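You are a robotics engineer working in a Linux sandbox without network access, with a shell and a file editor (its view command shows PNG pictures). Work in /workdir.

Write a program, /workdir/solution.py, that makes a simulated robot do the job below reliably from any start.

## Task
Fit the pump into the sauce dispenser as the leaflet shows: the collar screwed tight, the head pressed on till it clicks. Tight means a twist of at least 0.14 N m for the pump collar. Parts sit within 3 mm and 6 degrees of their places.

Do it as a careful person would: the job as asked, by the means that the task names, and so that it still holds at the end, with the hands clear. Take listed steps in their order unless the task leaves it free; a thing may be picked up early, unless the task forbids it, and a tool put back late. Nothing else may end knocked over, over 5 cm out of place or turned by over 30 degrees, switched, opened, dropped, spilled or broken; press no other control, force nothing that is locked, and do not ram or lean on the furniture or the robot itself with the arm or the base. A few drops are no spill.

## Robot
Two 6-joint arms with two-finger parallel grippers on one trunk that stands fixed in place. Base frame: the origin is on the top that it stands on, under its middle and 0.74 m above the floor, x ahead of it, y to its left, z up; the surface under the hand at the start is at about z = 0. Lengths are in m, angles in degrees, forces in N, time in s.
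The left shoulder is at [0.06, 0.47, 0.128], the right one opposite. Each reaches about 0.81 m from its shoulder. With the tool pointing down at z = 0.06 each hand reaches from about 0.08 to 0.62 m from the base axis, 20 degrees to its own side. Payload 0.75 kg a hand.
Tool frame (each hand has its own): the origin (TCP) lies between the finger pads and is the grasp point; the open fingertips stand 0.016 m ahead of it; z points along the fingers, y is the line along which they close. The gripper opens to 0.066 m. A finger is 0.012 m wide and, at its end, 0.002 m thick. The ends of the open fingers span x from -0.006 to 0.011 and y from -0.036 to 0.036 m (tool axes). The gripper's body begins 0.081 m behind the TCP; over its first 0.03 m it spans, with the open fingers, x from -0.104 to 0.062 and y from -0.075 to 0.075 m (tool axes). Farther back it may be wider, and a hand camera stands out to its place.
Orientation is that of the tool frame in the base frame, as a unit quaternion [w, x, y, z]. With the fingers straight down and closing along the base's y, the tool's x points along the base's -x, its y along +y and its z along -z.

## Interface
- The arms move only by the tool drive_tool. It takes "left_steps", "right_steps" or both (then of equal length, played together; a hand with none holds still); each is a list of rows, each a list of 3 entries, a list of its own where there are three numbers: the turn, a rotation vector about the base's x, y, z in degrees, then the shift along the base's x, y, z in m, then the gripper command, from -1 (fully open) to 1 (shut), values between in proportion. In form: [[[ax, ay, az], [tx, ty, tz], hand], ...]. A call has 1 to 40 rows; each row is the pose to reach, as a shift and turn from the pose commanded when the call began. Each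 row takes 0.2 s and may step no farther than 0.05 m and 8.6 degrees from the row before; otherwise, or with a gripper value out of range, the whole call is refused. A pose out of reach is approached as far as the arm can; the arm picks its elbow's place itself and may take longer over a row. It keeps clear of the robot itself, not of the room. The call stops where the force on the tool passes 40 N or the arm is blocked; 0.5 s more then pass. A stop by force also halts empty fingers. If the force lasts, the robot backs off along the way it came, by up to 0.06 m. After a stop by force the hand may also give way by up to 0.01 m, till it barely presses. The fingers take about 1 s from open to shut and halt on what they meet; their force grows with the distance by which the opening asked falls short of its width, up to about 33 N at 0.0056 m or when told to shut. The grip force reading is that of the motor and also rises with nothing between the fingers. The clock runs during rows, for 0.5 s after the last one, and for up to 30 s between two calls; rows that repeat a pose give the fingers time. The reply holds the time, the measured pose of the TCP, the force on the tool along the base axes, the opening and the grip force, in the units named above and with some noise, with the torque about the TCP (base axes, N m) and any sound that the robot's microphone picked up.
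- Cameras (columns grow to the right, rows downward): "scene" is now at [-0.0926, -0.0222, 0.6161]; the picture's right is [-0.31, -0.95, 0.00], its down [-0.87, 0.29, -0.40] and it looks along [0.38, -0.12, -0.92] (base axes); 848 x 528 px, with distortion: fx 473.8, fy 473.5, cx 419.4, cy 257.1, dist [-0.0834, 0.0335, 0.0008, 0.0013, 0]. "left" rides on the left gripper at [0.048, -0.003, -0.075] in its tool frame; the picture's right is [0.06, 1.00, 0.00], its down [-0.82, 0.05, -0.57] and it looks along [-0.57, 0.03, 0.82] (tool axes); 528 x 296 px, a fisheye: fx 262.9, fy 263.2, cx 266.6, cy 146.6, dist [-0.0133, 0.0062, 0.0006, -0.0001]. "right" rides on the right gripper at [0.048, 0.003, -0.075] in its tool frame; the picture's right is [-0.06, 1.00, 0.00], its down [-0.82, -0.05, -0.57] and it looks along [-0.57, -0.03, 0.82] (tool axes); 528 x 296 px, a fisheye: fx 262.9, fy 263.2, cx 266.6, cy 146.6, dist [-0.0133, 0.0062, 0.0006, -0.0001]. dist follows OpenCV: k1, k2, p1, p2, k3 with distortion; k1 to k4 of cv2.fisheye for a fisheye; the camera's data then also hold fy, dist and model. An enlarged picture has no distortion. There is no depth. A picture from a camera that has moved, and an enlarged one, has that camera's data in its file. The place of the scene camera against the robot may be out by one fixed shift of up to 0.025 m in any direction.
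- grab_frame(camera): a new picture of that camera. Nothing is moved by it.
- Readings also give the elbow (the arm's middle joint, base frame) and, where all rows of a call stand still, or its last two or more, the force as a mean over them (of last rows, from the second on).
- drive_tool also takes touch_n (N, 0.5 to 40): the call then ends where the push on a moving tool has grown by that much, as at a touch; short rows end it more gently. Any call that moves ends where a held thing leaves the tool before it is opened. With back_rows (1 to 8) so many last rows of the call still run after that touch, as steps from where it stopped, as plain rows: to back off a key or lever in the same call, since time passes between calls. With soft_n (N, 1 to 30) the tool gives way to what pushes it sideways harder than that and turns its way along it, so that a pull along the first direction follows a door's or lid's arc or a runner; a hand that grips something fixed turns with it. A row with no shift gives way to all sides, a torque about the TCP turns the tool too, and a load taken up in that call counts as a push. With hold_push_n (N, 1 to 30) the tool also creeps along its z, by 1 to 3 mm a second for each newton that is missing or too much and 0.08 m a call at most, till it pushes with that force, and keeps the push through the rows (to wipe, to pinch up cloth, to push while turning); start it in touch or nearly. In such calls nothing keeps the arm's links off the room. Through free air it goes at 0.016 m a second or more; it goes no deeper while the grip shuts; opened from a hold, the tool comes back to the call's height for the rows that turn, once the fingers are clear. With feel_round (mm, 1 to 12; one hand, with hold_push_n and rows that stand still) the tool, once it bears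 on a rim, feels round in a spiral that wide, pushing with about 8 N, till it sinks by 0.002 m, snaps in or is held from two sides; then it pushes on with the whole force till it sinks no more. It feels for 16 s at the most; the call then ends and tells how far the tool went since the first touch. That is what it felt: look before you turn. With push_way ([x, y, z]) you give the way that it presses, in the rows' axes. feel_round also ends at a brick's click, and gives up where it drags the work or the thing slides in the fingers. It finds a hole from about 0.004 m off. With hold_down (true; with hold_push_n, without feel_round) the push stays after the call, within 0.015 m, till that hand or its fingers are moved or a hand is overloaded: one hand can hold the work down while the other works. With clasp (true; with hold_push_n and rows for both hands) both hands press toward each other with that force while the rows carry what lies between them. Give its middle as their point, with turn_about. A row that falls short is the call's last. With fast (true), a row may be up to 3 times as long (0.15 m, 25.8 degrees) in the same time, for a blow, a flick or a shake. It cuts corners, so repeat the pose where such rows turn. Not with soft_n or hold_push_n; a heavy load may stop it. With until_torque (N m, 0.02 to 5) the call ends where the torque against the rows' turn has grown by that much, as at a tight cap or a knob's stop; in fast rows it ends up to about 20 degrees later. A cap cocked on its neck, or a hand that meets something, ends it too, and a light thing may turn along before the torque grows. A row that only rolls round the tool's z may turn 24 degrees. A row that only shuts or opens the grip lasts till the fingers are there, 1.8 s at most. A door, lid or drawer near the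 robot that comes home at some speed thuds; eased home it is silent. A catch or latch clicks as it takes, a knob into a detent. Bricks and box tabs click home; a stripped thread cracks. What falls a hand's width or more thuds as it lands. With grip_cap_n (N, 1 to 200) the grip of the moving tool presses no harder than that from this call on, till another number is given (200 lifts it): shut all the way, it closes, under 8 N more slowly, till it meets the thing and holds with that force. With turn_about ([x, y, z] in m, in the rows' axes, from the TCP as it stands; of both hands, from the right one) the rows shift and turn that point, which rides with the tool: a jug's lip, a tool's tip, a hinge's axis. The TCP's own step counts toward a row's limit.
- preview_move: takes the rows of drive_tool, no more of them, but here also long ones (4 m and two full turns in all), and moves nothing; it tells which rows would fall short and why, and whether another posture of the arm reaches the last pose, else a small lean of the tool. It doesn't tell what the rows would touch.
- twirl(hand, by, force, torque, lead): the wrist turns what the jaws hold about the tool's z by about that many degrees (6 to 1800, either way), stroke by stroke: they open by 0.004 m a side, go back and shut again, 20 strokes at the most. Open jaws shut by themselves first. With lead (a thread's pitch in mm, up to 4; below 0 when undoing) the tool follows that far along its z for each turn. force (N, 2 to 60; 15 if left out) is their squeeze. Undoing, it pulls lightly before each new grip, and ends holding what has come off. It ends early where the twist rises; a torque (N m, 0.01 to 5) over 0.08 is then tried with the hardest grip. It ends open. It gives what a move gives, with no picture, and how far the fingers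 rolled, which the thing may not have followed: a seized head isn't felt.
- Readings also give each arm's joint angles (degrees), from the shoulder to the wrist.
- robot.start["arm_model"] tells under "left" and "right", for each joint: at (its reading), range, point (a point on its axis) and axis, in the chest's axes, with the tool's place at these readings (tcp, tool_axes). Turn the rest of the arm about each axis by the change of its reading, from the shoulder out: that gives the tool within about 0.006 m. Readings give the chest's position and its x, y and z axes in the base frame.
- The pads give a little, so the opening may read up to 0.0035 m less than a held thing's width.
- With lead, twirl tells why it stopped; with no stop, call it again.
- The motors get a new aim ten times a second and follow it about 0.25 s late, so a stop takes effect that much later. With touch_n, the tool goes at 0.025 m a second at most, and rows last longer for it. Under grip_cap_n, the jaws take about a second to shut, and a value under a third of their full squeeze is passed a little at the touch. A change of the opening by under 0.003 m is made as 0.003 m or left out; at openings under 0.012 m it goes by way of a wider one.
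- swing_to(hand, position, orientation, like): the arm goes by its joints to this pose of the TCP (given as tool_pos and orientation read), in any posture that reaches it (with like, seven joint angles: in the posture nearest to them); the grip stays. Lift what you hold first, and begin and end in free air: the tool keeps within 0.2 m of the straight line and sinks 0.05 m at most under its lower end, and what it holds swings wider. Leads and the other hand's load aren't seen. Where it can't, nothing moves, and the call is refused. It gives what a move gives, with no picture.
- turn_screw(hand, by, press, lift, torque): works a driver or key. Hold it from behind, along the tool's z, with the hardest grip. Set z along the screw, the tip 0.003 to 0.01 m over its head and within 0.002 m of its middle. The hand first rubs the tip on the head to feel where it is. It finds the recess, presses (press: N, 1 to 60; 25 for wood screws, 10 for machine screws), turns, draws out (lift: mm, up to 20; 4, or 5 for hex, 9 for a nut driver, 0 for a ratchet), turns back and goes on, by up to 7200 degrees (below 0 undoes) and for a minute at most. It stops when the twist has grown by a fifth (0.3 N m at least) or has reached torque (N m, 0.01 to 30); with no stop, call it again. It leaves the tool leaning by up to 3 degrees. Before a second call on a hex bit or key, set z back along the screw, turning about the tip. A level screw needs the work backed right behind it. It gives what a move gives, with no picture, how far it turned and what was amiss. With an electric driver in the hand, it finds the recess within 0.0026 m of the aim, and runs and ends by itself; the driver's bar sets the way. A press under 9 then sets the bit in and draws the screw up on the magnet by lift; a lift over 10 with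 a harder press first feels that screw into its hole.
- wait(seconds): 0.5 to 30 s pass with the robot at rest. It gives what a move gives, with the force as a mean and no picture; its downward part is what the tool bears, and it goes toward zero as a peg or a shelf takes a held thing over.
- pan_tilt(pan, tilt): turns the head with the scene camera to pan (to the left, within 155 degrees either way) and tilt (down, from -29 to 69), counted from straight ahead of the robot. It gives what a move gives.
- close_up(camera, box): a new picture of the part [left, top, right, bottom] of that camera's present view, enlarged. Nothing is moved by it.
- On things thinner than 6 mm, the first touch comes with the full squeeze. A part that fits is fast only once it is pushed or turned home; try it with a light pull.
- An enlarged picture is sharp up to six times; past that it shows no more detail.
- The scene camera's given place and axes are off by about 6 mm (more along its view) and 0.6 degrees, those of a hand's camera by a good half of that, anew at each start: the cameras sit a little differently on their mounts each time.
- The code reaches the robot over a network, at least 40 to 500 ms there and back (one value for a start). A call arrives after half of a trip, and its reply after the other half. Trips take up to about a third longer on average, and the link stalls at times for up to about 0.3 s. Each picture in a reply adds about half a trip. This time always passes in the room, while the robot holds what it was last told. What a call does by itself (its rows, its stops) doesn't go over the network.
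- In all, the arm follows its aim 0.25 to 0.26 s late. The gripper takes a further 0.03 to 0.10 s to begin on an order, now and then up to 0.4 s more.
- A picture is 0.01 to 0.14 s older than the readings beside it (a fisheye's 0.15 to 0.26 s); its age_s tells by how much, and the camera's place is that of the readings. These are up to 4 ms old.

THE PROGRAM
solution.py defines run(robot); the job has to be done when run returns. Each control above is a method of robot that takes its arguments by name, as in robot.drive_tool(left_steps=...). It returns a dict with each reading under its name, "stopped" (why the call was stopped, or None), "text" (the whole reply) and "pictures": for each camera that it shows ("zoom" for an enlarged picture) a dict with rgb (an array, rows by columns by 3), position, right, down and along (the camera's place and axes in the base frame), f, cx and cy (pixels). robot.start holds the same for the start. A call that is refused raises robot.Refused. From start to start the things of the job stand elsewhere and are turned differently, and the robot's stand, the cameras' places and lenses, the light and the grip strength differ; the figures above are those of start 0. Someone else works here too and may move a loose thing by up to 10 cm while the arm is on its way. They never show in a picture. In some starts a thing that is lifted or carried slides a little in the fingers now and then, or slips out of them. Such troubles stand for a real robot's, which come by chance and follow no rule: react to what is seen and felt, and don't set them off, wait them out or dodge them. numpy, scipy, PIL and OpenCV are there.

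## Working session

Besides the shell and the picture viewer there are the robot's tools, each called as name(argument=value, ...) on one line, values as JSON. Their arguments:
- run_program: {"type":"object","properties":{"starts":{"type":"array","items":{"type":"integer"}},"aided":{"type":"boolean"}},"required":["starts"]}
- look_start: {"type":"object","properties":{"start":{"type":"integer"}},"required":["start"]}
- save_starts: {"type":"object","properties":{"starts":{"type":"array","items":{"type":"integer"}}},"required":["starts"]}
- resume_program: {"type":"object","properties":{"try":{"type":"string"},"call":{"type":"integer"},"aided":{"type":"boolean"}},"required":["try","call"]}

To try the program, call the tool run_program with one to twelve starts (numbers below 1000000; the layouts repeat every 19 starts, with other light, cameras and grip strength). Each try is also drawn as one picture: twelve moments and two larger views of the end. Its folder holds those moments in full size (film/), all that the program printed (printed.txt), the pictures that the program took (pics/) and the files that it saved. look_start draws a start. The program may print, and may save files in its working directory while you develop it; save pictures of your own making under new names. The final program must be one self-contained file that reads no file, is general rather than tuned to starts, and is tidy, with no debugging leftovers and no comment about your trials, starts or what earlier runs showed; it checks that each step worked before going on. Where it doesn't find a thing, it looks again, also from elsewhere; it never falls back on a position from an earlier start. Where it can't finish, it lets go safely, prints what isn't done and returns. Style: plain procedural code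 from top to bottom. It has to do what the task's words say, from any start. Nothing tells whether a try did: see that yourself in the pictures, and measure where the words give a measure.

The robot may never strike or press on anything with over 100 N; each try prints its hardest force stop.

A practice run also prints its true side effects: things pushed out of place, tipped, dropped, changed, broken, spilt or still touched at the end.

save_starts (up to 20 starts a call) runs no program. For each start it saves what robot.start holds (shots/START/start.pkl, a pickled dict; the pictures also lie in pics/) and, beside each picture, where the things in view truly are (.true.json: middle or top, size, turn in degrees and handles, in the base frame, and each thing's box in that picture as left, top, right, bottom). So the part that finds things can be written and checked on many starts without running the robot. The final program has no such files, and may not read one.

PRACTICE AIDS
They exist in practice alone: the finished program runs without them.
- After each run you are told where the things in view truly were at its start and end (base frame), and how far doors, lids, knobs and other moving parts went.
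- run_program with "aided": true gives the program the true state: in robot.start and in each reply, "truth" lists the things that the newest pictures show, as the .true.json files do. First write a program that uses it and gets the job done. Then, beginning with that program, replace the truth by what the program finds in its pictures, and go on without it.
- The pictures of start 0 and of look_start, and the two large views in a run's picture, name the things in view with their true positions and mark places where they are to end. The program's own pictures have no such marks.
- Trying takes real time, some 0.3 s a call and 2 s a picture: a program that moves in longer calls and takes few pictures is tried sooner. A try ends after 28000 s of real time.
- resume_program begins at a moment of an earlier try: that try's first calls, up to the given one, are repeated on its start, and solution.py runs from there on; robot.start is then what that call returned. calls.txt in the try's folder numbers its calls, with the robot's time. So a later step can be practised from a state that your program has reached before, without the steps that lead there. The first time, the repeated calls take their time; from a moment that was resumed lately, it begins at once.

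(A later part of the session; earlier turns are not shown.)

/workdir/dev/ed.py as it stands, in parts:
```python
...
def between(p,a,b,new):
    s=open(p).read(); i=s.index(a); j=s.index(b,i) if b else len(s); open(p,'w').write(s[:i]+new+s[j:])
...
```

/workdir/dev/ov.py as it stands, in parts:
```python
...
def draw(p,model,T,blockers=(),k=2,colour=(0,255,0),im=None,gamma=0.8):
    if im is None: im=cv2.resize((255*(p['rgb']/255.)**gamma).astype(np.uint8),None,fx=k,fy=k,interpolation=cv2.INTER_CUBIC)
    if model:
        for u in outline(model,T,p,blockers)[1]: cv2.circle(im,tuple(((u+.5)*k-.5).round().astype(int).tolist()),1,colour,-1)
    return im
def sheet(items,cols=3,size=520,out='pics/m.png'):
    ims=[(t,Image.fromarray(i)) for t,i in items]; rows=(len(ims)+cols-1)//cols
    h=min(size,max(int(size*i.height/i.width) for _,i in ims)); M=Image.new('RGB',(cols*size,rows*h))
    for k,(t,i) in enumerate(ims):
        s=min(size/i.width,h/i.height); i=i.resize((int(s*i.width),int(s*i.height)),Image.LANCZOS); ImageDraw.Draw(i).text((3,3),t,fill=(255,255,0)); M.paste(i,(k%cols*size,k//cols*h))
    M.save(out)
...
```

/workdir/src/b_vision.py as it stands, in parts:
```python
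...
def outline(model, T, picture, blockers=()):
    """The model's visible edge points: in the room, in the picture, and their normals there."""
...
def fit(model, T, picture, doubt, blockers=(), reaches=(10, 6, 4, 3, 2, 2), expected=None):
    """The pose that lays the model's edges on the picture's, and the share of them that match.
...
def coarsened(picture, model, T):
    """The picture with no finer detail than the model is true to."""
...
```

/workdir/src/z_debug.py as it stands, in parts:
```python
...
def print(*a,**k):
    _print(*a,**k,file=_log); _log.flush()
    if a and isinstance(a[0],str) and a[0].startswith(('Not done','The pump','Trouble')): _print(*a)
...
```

View /workdir/pics/m.png

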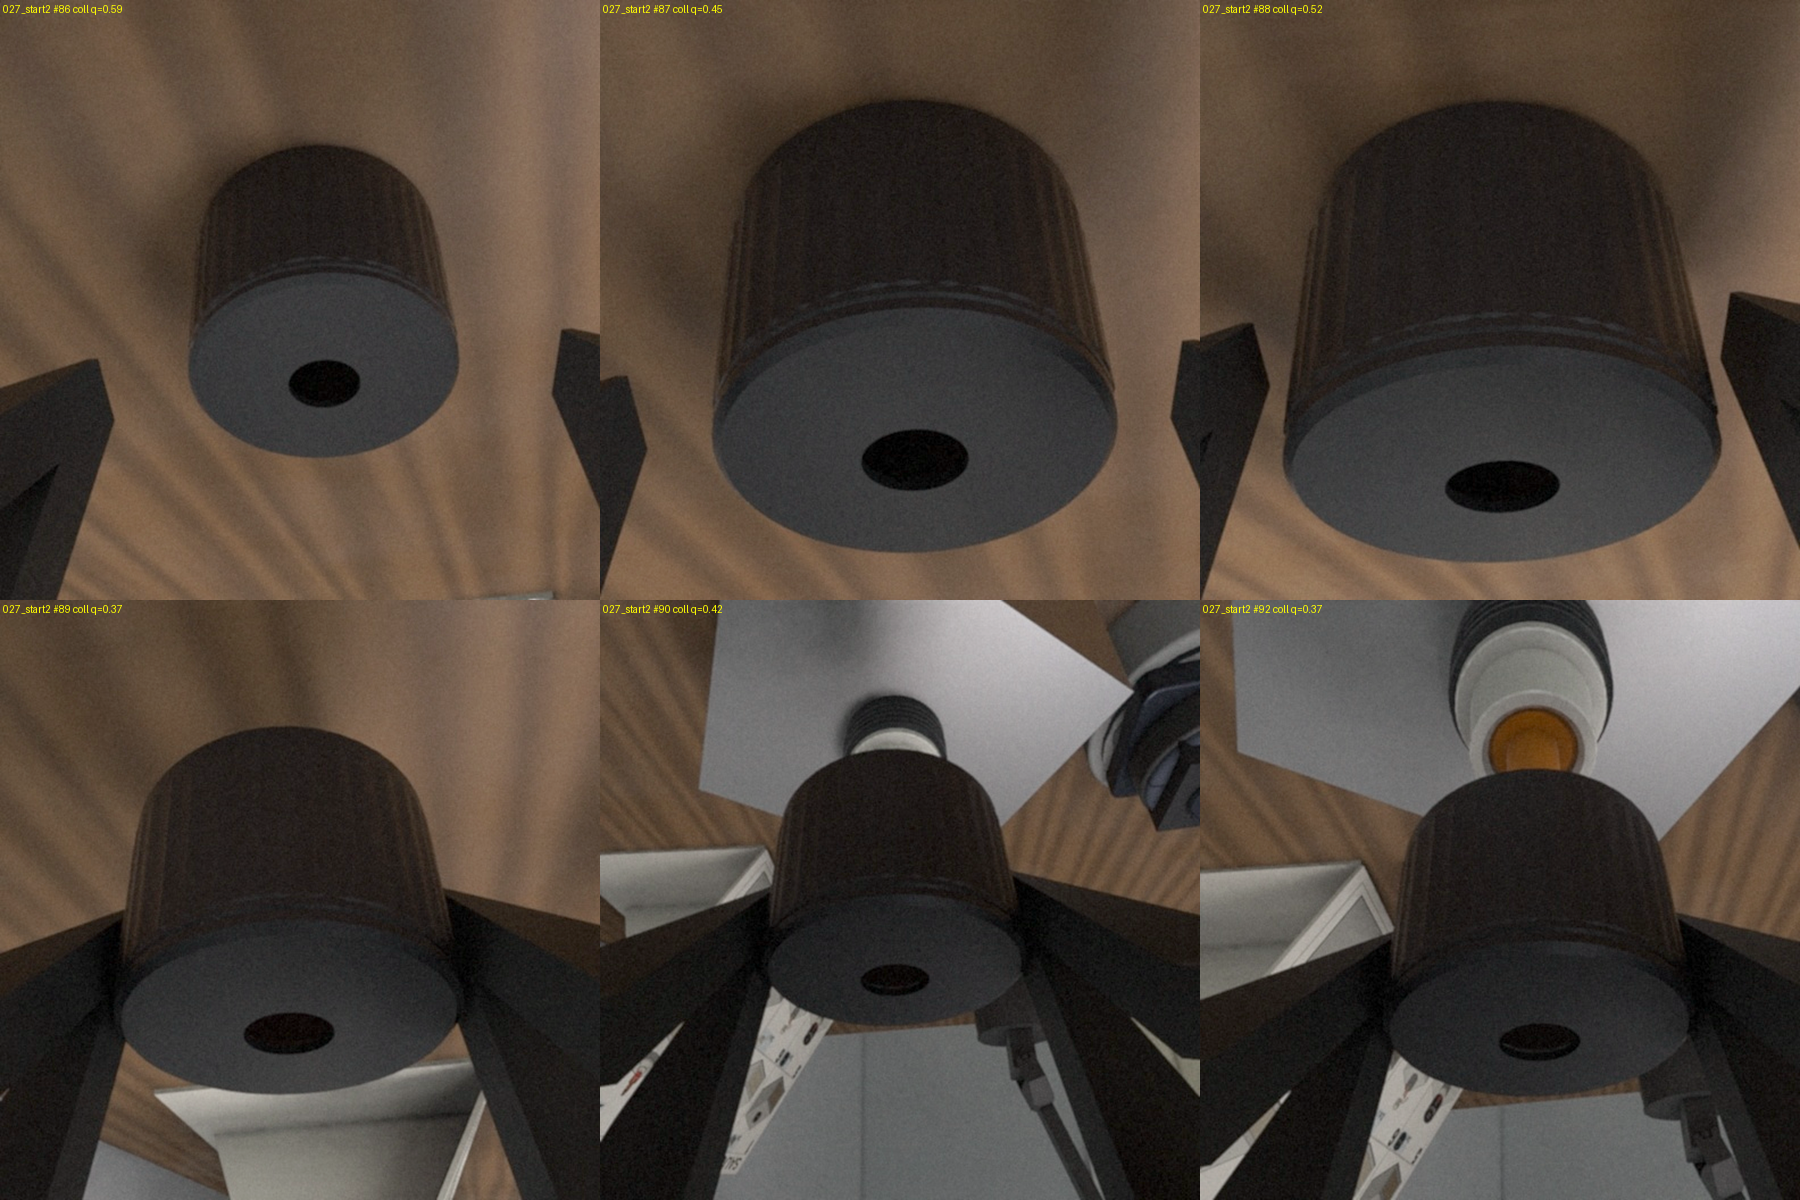

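```bash
cd /workdir && cat > dev/c3.py <<'E'
from dev.ov import *
ids=[('027_start2',n) for n in (86,87,88,89,90,92,100,106,110)]+[('027_start2',7),('027_start0',7),('027_start1',7),('027_start3',7)]
R=[rec(*i) for i in ids]; print([d['name'] for d,p in R])
def shape(v,grain,chamfer):
    r0,r1,rh,rl,r2,z2=v
    return dict(step=1.2,grain=grain,rings=[(r0,0),(r1,38),(rh,38)]+[(r2,z2)]*chamfer,tubes=[(22.5,rl,4,33),(22.5,r0,0,4),(rh,r2,33,z2),(rh,r1,z2,38)])
def score(v,grain,chamfer,show=False):
    m=[(shape(v,grain,chamfer),np.eye(4))]; out=[]
    for d,p in R:
        key=('c',grain)
        if key not in d: d[key]=coarsened(p,m,d['U'])
        p=d[key]; U,q=fit(m,d['U'],p,(8,8,6,6),d['blockers'],(10,6,4,3,2,2)); out.append((q,U,len(outline(m,U,p,d['blockers'])[0])))
    if show: sheet([('%.2f'%q,draw(p,m,U,d['blockers'])) for (d,p),(q,U,n) in zip(R,out)][:6],3,600); print([(round(q,2),n,np.degrees(U[:2,2]).round(1).tolist()) for q,U,n in out])
    return np.mean([q for q,U,n in out])
for grain in (0.12,0.2):
  for chamfer in (1,0):
    v=np.array([26.0,24.8,7,26.4,26,36.8]); best=score(v,grain,chamfer); print(grain,chamfer,best)
    lo=[25.7,24,6.5,26,25.5,36.2]; hi=[26.5,25.6,7.5,26.8,26.3,37.4]
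    for step in (0.3,0.1):
        for j in range(6):
            for s in (1,-1):
                while True:
                    w=v.copy(); w[j]+=s*step
                    if not lo[j]<=w[j]<=hi[j]: break
                    sc=score(w,grain,chamfer)
                    if sc>best: v,best=w,sc
                    else: break
    print(v,best); score(v,grain,chamfer,True)
E
time python3 -m dev.c3
```

```text
['coll', 'coll', 'coll', 'coll', 'coll', 'coll', 'coll', 'coll', 'coll', 'coll', 'coll', 'coll', 'coll']
0.12 1 0.5086598300482364
[25.7 24.9  6.9 26.4 26.1 36.8] 0.5614674493335519
[(0.6, 413, [-0.0, -0.1]), (0.57, 395, [0.2, -0.3]), (0.62, 380, [0.2, -0.5]), (0.38, 374, [-0.8, 1.9]), (0.49, 381, [-1.1, -2.7]), (0.47, 381, [-0.4, -2.8]), (0.45, 381, [-0.4, 1.2]), (0.49, 381, [-0.0, 2.9]), (0.35, 373, [-1.0, -0.1]), (0.67, 445, [0.3, 0.2]), (0.78, 439, [-0.5, 0.6]), (0.72, 444, [-0.2, 0.5]), (0.72, 446, [-0.6, 0.4])]
0.12 0 0.48853782408088886
[25.7 25.2  7.  26.6 26.3 37.4] 0.5869652820321076
[(0.37, 288, [-0.4, -2.4]), (0.6, 289, [0.2, -0.0]), (0.67, 288, [0.2, -0.3]), (0.67, 288, [-0.0, -0.2]), (0.59, 288, [-1.1, -2.4]), (0.6, 288, [-0.3, -2.7]), (0.57, 288, [-0.3, 1.3]), (0.62, 288, [0.0, 3.1]), (0.62, 288, [-0.1, -2.2]), (0.51, 296, [-2.5, 1.1]), (0.76, 292, [-0.1, 0.2]), (0.51, 296, [-1.8, 2.8]), (0.55, 299, [-3.0, 1.9])]
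0.2 1 0.5114039690639129
[25.7 24.9  6.9 26.4 26.1 36.8] 0.5640329929171297
[(0.6, 413, [-0.0, -0.1]), (0.57, 395, [0.2, -0.3]), (0.65, 381, [0.1, -0.5]), (0.38, 374, [-0.8, 1.9]), (0.49, 381, [-1.1, -2.7]), (0.47, 381, [-0.4, -2.8]), (0.45, 381, [-0.4, 1.2]), (0.49, 381, [-0.0, 2.9]), (0.35, 373, [-1.0, -0.1]), (0.67, 445, [0.3, 0.2]), (0.78, 439, [-0.5, 0.6]), (0.72, 444, [-0.2, 0.5]), (0.72, 446, [-0.6, 0.4])]
0.2 0 0.4911218665422193
[25.7 25.2  7.  26.6 26.3 37.4] 0.5892407827939518
[(0.37, 288, [-0.4, -2.4]), (0.6, 289, [0.2, -0.0]), (0.7, 288, [0.2, -0.3]), (0.67, 288, [-0.0, -0.2]), (0.59, 288, [-1.1, -2.4]), (0.6, 288, [-0.3, -2.7]), (0.57, 288, [-0.3, 1.3]), (0.62, 288, [0.0, 3.1]), (0.62, 288, [-0.1, -2.2]), (0.51, 296, [-2.5, 1.1]), (0.76, 292, [-0.1, 0.2]), (0.51, 296, [-1.8, 2.8]), (0.55, 299, [-3.0, 1.9])]
real	1m4.979s
user	1m4.854s
sys	0m0.360s
```

View /workdir/pics/m.png

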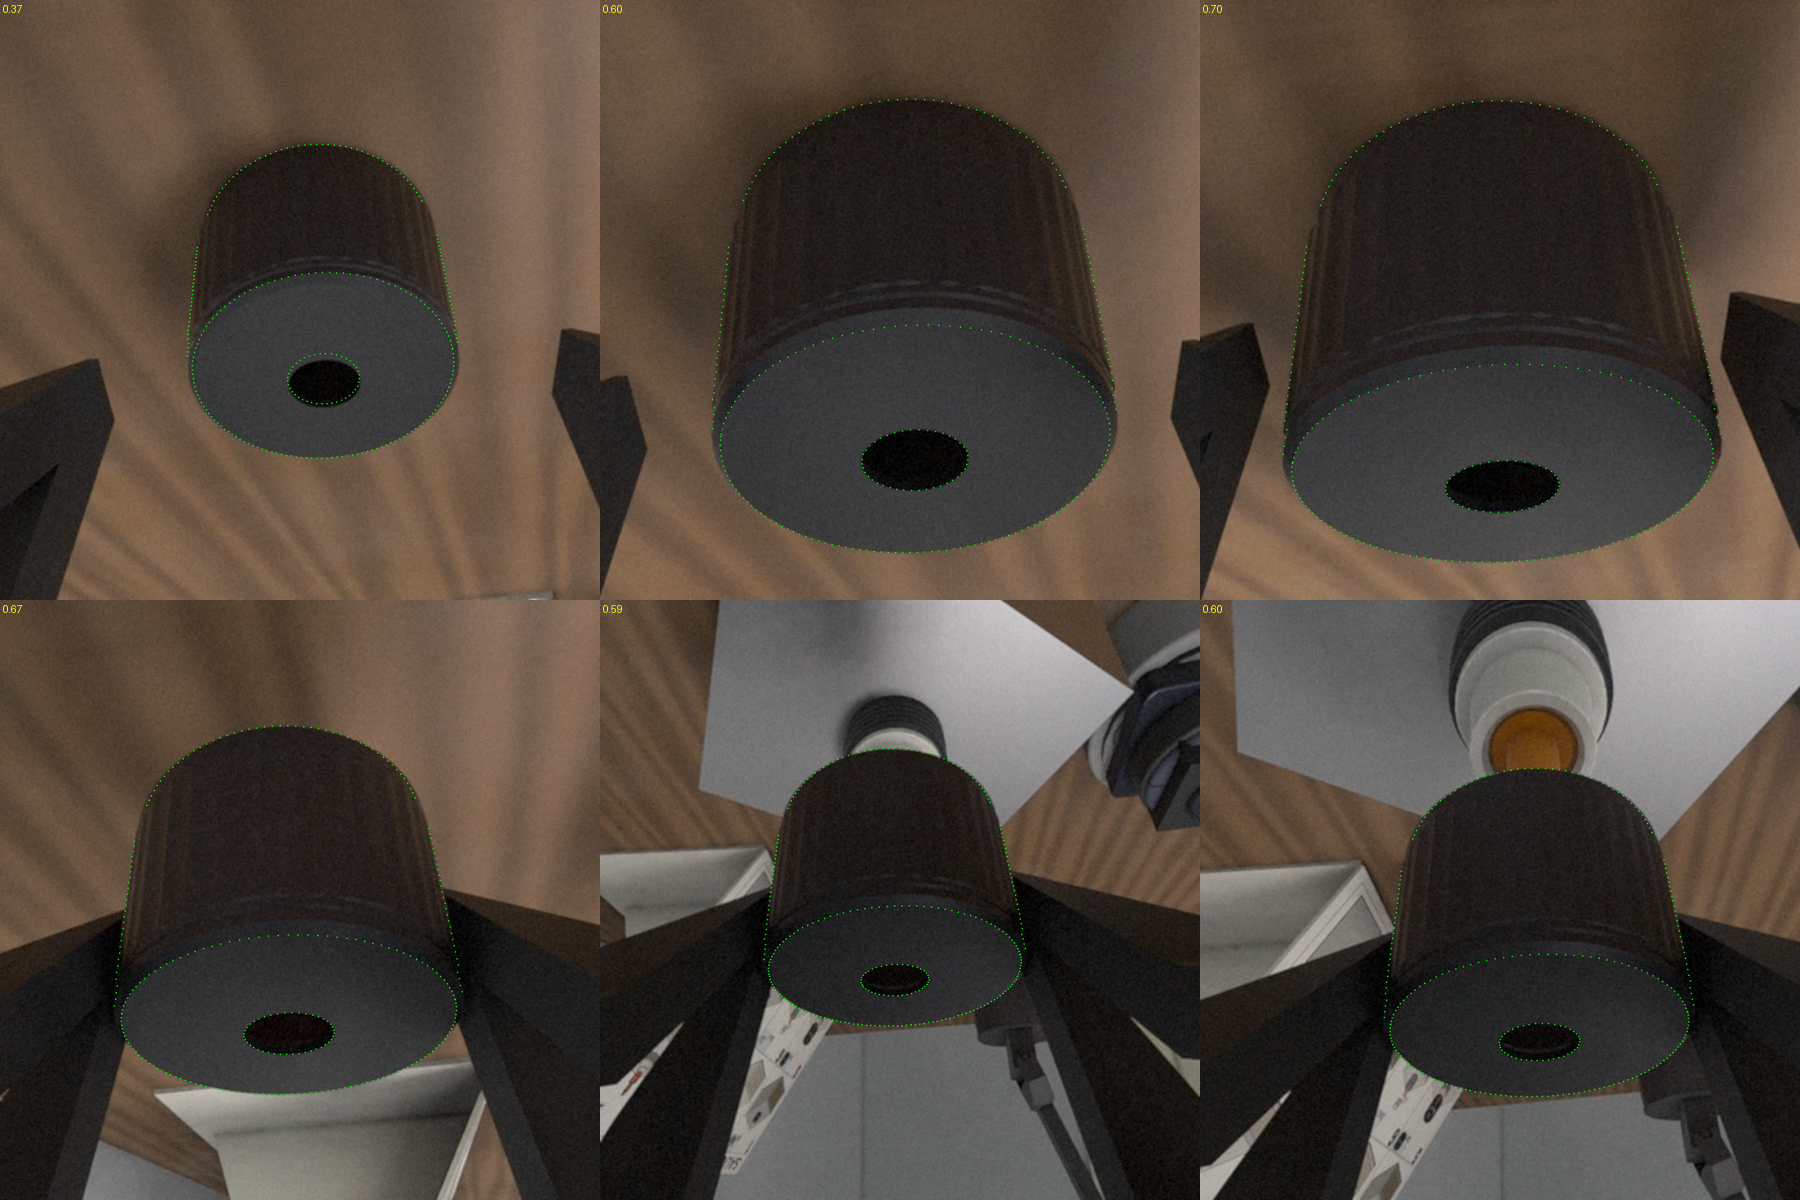

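```bash
cd /workdir && cat > dev/c4.py <<'E'
from dev.ov import *
ids=[('027_start2',n) for n in (86,87,88,89,90,92,100,106,110)]+[('027_start2',7),('027_start0',7),('027_start1',7),('027_start3',7)]
R=[rec(*i) for i in ids]
def shape(v,chamfer=1):
    r0,r1,rh,rl,r2,z2,H=v
    return dict(step=1.2,rings=[(r0,0),(r1,H),(rh,H)]+[(r2,H-z2)]*chamfer,tubes=[(22.5,rl,4,33),(22.5,r0,0,4),(rh,r2,33,H-z2),(rh,r1,H-z2,H)])
m0=[(shape([25.7,25.2,7,26.6,26.3,0.6,38],0),np.eye(4))]
for d,p in R:
    d['p']=coarsened(p,m0,d['U']); d['V']=fit(m0,d['U'],d['p'],(8,8,6,6),d['blockers'],(10,6,4,3,2,2))[0] if d['cam']['camera']!='scene' and d is not R[0][0] else d['U']
def score(v,show=False):
    m=[(shape(v),np.eye(4))]; out=[]
    for d,p in R:
        p=d['p']; U,q=fit(m,d['V'],p,(8,8,6,6),d['blockers'],(6,4,3,2,2)); out.append((q,U,len(outline(m,U,p,d['blockers'])[0])))
        if show: d['V']=U
    if show: sheet([('%.2f'%q,draw(p,m,U,d['blockers'])) for (d,p),(q,U,n) in zip(R,out)][:6],3,600); print([(round(q,2),n,np.degrees(U[:2,2]).round(1).tolist()) for q,U,n in out])
    return np.mean([q*n/400 for q,U,n in out])
v=np.array([25.7,25.0,7,26.5,26,1.0,38]); best=score(v)
for step in (0.3,0.15,0.1,0.05):
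    for j in range(6):
        for s in (1,-1):
            while True:
                w=v.copy(); w[j]+=s*step
                sc=score(w)
                if sc>best: v,best=w,sc
                else: break
    print(v,best); score(v,True)
E
time python3 -m dev.c4
```

```text
[25.4 25.   7.  26.5 26.3  1.3 38. ] 0.5975432619976138
[(0.58, 405, [0.1, 0.4]), (0.56, 387, [0.3, -0.0]), (0.58, 374, [0.3, -0.3]), (0.58, 370, [0.0, -0.2]), (0.52, 370, [-1.0, -2.4]), (0.52, 369, [-0.2, -2.6]), (0.5, 368, [-0.3, 1.3]), (0.53, 369, [-0.0, 3.1]), (0.52, 370, [0.0, -2.2]), (0.69, 439, [0.8, 0.1]), (0.75, 431, [-0.1, 0.2]), (0.73, 438, [0.1, -0.0]), (0.74, 441, [-0.2, 0.2])]
[25.55 25.15  7.   26.5  26.3   1.3  38.  ] 0.627878968384992
[(0.61, 400, [0.1, 0.4]), (0.61, 387, [0.3, -0.0]), (0.66, 375, [0.2, -0.3]), (0.6, 372, [-0.0, -0.1]), (0.53, 372, [-1.1, -2.4]), (0.54, 370, [-0.3, -2.6]), (0.51, 370, [-0.4, 1.4]), (0.55, 370, [0.0, 3.2]), (0.53, 372, [-0.1, -2.2]), (0.72, 442, [0.7, 0.1]), (0.77, 435, [-0.1, 0.2]), (0.77, 442, [0.1, 0.1]), (0.75, 444, [-0.2, 0.2])]
[25.65 25.15  7.   26.6  26.3   1.3  38.  ] 0.6297949865064161
[(0.62, 400, [0.1, 0.3]), (0.62, 387, [0.2, -0.1]), (0.65, 375, [0.2, -0.3]), (0.59, 372, [-0.0, -0.2]), (0.54, 372, [-1.1, -2.5]), (0.53, 370, [-0.3, -2.7]), (0.51, 370, [-0.4, 1.3]), (0.55, 370, [0.0, 3.1]), (0.53, 372, [-0.0, -2.2]), (0.73, 443, [0.6, 0.1]), (0.78, 436, [-0.2, 0.3]), (0.77, 442, [-0.0, 0.2]), (0.76, 444, [-0.3, 0.2])]
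[25.7  25.15  7.   26.55 26.3   1.25 38.  ] 0.6315957685259352
[(0.62, 405, [0.1, 0.2]), (0.61, 391, [0.2, -0.1]), (0.66, 378, [0.2, -0.4]), (0.59, 374, [-0.1, -0.2]), (0.53, 374, [-1.1, -2.5]), (0.53, 372, [-0.3, -2.7]), (0.51, 372, [-0.4, 1.3]), (0.55, 372, [0.0, 3.1]), (0.53, 374, [-0.1, -2.3]), (0.72, 445, [0.6, 0.1]), (0.79, 438, [-0.2, 0.3]), (0.76, 444, [-0.0, 0.2]), (0.76, 446, [-0.4, 0.2])]
real	0m37.445s
user	0m37.273s
sys	0m0.319s
```

View /workdir/pics/m.png

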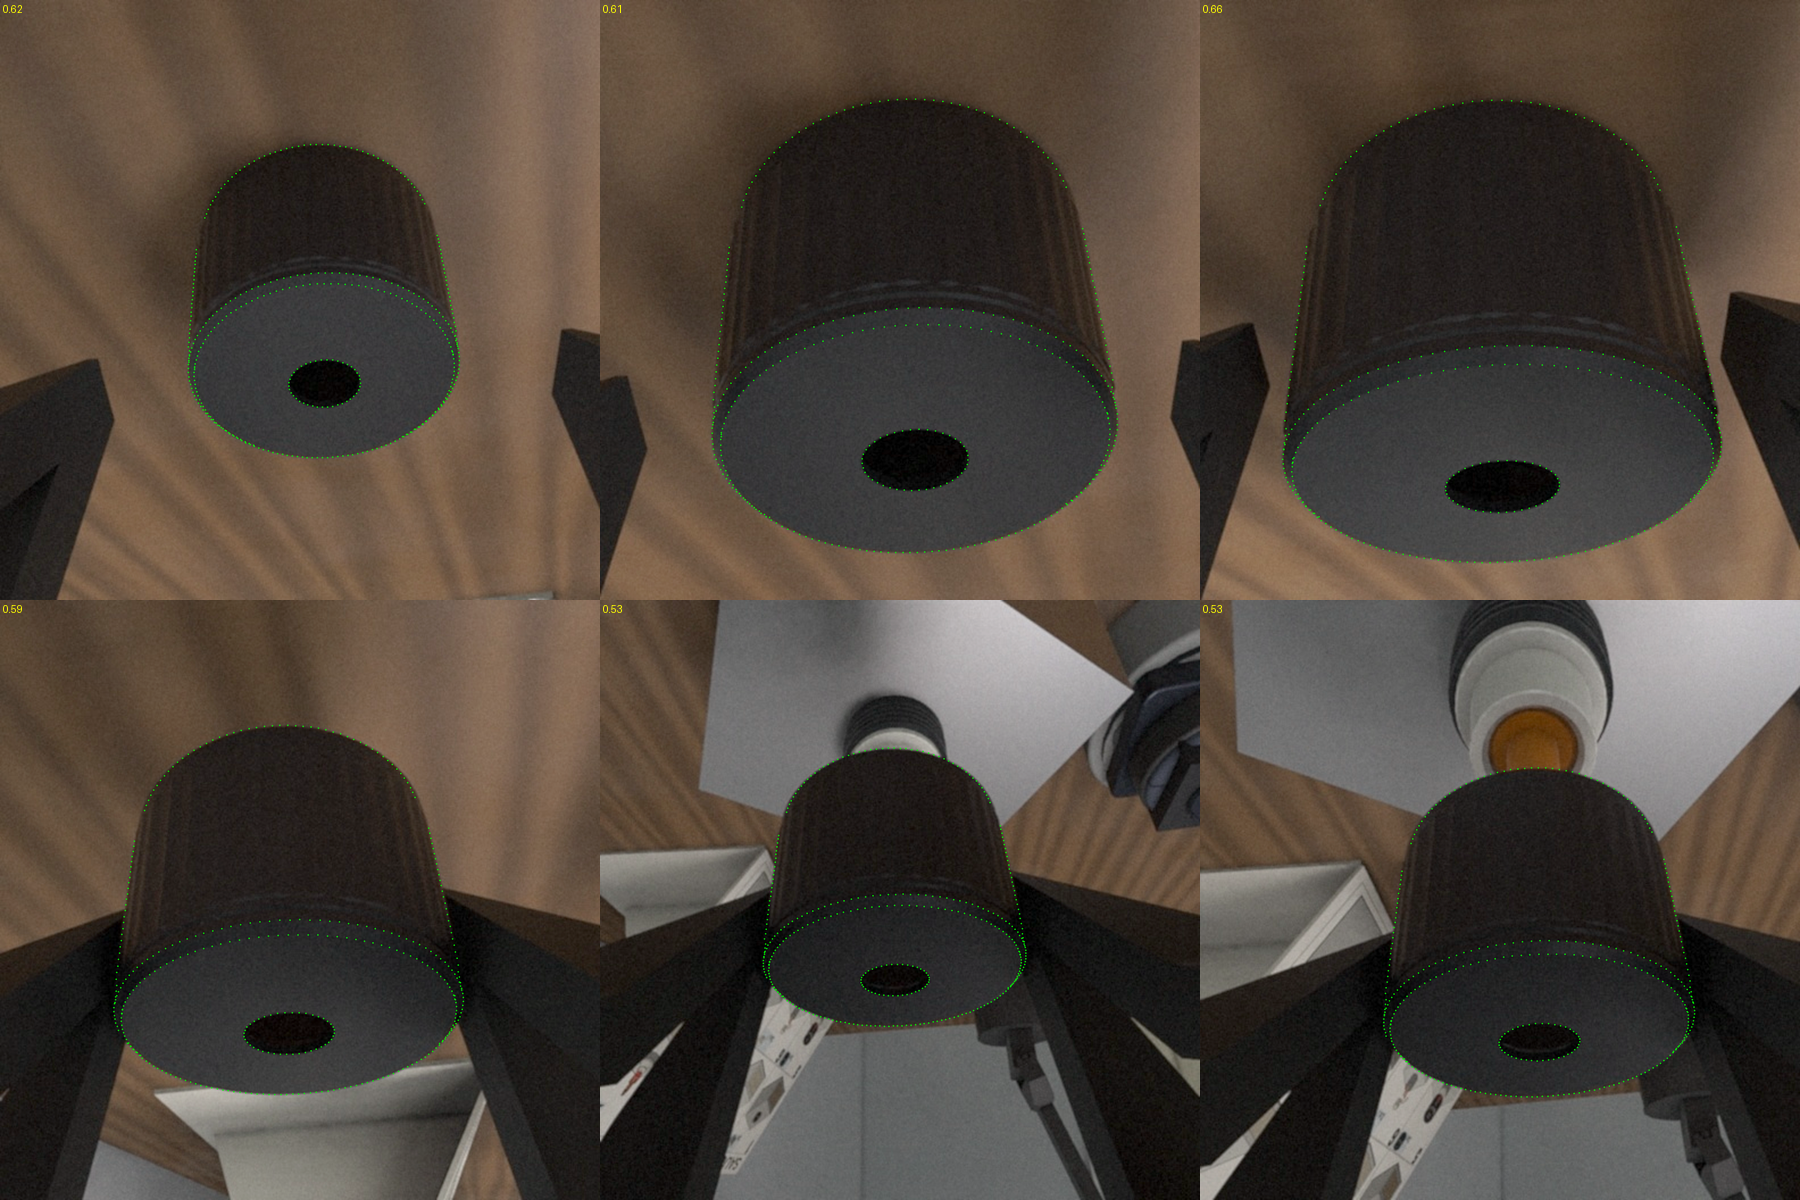

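```bash
cd /workdir && python3 - <<'E'
from dev.ed import *
between(A,'    "collar": dict(step=1.2','    "head": dict','''    "collar": dict(step=1.2, rings=[(25.7, 0), (26.3, 36.75), (25.15, 38), (7, 38)],
                   tubes=[(22.5, 25.7, 0, 4), (22.5, 26.5, 4, 33), (7, 26.3, 33, 36.75), (7, 25.15, 36.75, 38)]),
''')
E
cat build.sh; ./build.sh dev/none.py && python3 -c "import solution" && cp -r src bak/src_2; rm -f log.txt
```

```text
#!/bin/bash
# usage: build.sh [dev file]  -> solution.py
cd /workdir
if [ -z "$1" ]; then cat src/[a-y]_*.py > solution.py; else cat src/[a-z]_*.py $@ > solution.py; fi
python3 -m py_compile solution.py && rm -rf __pycache__ && wc -l solution.py
1496 solution.py
```

run_program(starts=[19,20,21,22,23,24], aided=true)

```text
start 19: the program ran to its end; ended at 563 s after 338 calls; force stops 0; side effects: none; picture: runs/028_start19/film.png
truly, at the start (base frame, m): sauce dispenser middle [0.205, -0.024, 0.06], turned -114.0 degrees; pump barrel middle [0.296, 0.135, 0.056], turned -8.0 degrees; pump spring middle [0.136, 0.194, 0.046], turned -64.0 degrees; pump plunger middle [0.162, 0.14, 0.055], turned -64.0 degrees; pump collar middle [0.17, -0.195, 0.019], turned 84.0 degrees; pump head middle [0.075, -0.256, 0.012], turned -94.0 degrees; pump leaflet middle [0.469, 0.251, 0.133], turned -80.0 degrees; pump parts block middle [0.136, 0.194, 0.018], turned -64.0 degrees
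truly, at the end (base frame, m): sauce dispenser middle [0.205, -0.024, 0.06], turned -114.0 degrees; pump barrel middle [0.206, -0.024, 0.084], turned -16.0 degrees; pump spring middle [0.204, -0.024, 0.096], turned -83.0 degrees; pump plunger middle [0.205, -0.024, 0.145], turned -83.0 degrees; pump collar middle [0.205, -0.024, 0.125], turned 137.0 degrees; pump head middle [0.18, -0.013, 0.177], turned -112.0 degrees; pump leaflet middle [0.469, 0.251, 0.133], turned -80.0 degrees
The pump is fitted: the collar is tight and the head has clicked on.

start 20: the program ran to its end; ended at 404 s after 304 calls; force stops 0; side effects: none; picture: runs/028_start20/film.png
truly, at the start (base frame, m): sauce dispenser middle [0.321, 0.011, 0.06], turned -87.0 degrees; pump barrel middle [0.391, 0.254, 0.056], turned 174.0 degrees; pump spring middle [0.335, 0.194, 0.046], turned -105.0 degrees; pump plunger middle [0.32, 0.136, 0.055], turned -105.0 degrees; pump collar middle [0.197, -0.374, 0.019], turned 153.0 degrees; pump head middle [0.304, -0.121, 0.012], turned -43.0 degrees; pump parts block middle [0.335, 0.194, 0.018], turned -105.0 degrees; pump leaflet middle [0.601, 0.182, 0.133], turned -90.0 degrees
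truly, at the end (base frame, m): sauce dispenser middle [0.321, 0.011, 0.06], turned -87.0 degrees; pump barrel middle [0.321, 0.011, 0.084], turned 146.0 degrees; pump spring middle [0.32, 0.011, 0.096], turned -104.0 degrees; pump plunger middle [0.321, 0.012, 0.145], turned -103.0 degrees; pump collar middle [0.321, 0.011, 0.134], turned 54.0 degrees; pump head middle [0.304, -0.121, 0.012], turned -43.0 degrees; pump parts block middle [0.336, 0.195, 0.018], turned -105.0 degrees
Trouble: the fingers have not closed on the collar.
Trouble: the hand can't get to the collar.
Trouble: the hand can't get to the collar.
Trouble: the hand can't get to the collar.
Trouble: the hand can't get to the collar.
Trouble: the hand can't get to the collar.
Trouble: the hand can't get to the collar.
Not done: screwing the collar tight, pressing the head on.

start 21: the program ran to its end; ended at 620 s after 384 calls; force stops 0; side effects: none; picture: runs/028_start21/film.png
truly, at the start (base frame, m): sauce dispenser middle [0.156, -0.06, 0.06], turned 52.0 degrees; pump barrel middle [0.027, 0.114, 0.056], turned 105.0 degrees; pump spring middle [0.243, 0.188, 0.046], turned -92.0 degrees; pump plunger middle [0.241, 0.128, 0.055], turned -92.0 degrees; pump collar middle [0.34, -0.136, 0.019], turned 126.0 degrees; pump head middle [0.119, -0.252, 0.012], turned 74.0 degrees; pump leaflet middle [0.425, 0.28, 0.133], turned -98.0 degrees; pump parts block middle [0.243, 0.188, 0.018], turned -92.0 degrees
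truly, at the end (base frame, m): sauce dispenser middle [0.156, -0.06, 0.06], turned 52.0 degrees; pump spring middle [0.156, -0.06, 0.096], turned -77.0 degrees; pump plunger middle [0.156, -0.06, 0.145], turned -86.0 degrees; pump collar middle [0.156, -0.06, 0.125], turned 136.0 degrees; pump head middle [0.177, -0.077, 0.177], turned 51.0 degrees; pump leaflet middle [0.425, 0.28, 0.133], turned -98.0 degrees; pump parts block middle [0.244, 0.188, 0.018], turned -92.0 degrees
Trouble: row 1 steps farther than a row can; nothing moved.
The pump is fitted: the collar is tight and the head has clicked on.

start 22: the program ran to its end; ended at 496 s after 345 calls; force stops 0; side effects: none; picture: runs/028_start22/film.png
truly, at the start (base frame, m): sauce dispenser middle [0.2, -0.08, 0.06], turned 157.0 degrees; pump barrel middle [0.296, 0.26, 0.056], turned 175.0 degrees; pump spring middle [0.309, 0.144, 0.046], turned -66.0 degrees; pump plunger middle [0.333, 0.089, 0.055], turned -66.0 degrees; pump collar middle [0.345, -0.256, 0.019], turned 42.0 degrees; pump head middle [0.356, -0.387, 0.012], turned -18.0 degrees; pump parts block middle [0.309, 0.144, 0.018], turned -66.0 degrees; pump leaflet middle [0.529, 0.182, 0.133], turned -98.0 degrees
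truly, at the end (base frame, m): sauce dispenser middle [0.2, -0.08, 0.06], turned 157.0 degrees; pump barrel middle [0.2, -0.08, 0.084], turned 154.0 degrees; pump spring middle [0.2, -0.08, 0.096], turned -86.0 degrees; pump plunger middle [0.2, -0.081, 0.145], turned -62.0 degrees; pump collar middle [0.2, -0.08, 0.125], turned 42.0 degrees; pump head middle [0.212, -0.055, 0.176], turned 156.0 degrees; pump leaflet middle [0.529, 0.182, 0.133], turned -98.0 degrees
The pump is fitted: the collar is tight and the head has clicked on.

start 23: the program ran to its end; ended at 552 s after 366 calls; force stops 0; side effects: none; picture: runs/028_start23/film.png
truly, at the start (base frame, m): sauce dispenser middle [0.322, -0.124, 0.06], turned -54.0 degrees; pump barrel middle [0.147, -0.048, 0.056], turned -130.0 degrees; pump spring middle [0.292, 0.213, 0.046], turned -84.0 degrees; pump plunger middle [0.299, 0.153, 0.055], turned -84.0 degrees; pump collar middle [0.163, -0.137, 0.019], turned 80.0 degrees; pump head middle [0.349, -0.313, 0.012], turned 90.0 degrees; pump parts block middle [0.292, 0.213, 0.018], turned -84.0 degrees; pump leaflet middle [0.517, 0.218, 0.133], turned -90.0 degrees
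truly, at the end (base frame, m): sauce dispenser middle [0.322, -0.123, 0.06], turned -54.0 degrees; pump barrel middle [0.322, -0.124, 0.084], turned -155.0 degrees; pump spring middle [0.321, -0.125, 0.096], turned -66.0 degrees; pump plunger middle [0.322, -0.124, 0.145], turned -101.0 degrees; pump collar middle [0.322, -0.123, 0.125], turned 103.0 degrees; pump head middle [0.299, -0.139, 0.178], turned -56.0 degrees; pump parts block middle [0.292, 0.213, 0.018], turned -83.0 degrees; pump leaflet middle [0.517, 0.218, 0.133], turned -90.0 degrees
The pump is fitted: the collar is tight and the head has clicked on.

start 24: the program ran to its end; ended at 266 s after 177 calls; force stops 0; side effects: sp barrel is still touched; picture: runs/028_start24/film.png
truly, at the start (base frame, m): sauce dispenser middle [0.224, -0.083, 0.06], turned 137.0 degrees; pump barrel middle [-0.096, 0.036, 0.056], turned 48.0 degrees; pump spring middle [0.11, 0.141, 0.046], turned -103.0 degrees; pump plunger middle [0.097, 0.082, 0.055], turned -103.0 degrees; pump collar middle [0.045, -0.269, 0.019], turned -178.0 degrees; pump head middle [-0.078, -0.105, 0.012], turned -152.0 degrees; pump leaflet middle [0.379, 0.275, 0.133], turned -96.0 degrees
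truly, at the end (base frame, m): sauce dispenser middle [0.224, -0.083, 0.06], turned 137.0 degrees; pump barrel middle [0.235, 0.475, 0.312], turned 101.0 degrees; pump spring middle [0.11, 0.141, 0.046], turned -103.0 degrees; pump plunger middle [0.097, 0.082, 0.055], turned -103.0 degrees; pump collar middle [0.045, -0.269, 0.019], turned -178.0 degrees; pump head middle [-0.078, -0.105, 0.012], turned -152.0 degrees; pump leaflet middle [0.379, 0.275, 0.133], turned -96.0 degrees
Trouble: the hand can't get to the dispenser.
Trouble: the dispenser is not where it was.
Trouble: the dispenser is not where it was.
Trouble: the barrel does not show clearly in the fingers.
Trouble: the dispenser is not where it was.
Trouble: the dispenser is not where it was.
Not done: putting the barrel in, putting the spring in, putting the plunger in, putting the collar on, screwing the collar tight, pressing the head on.
```

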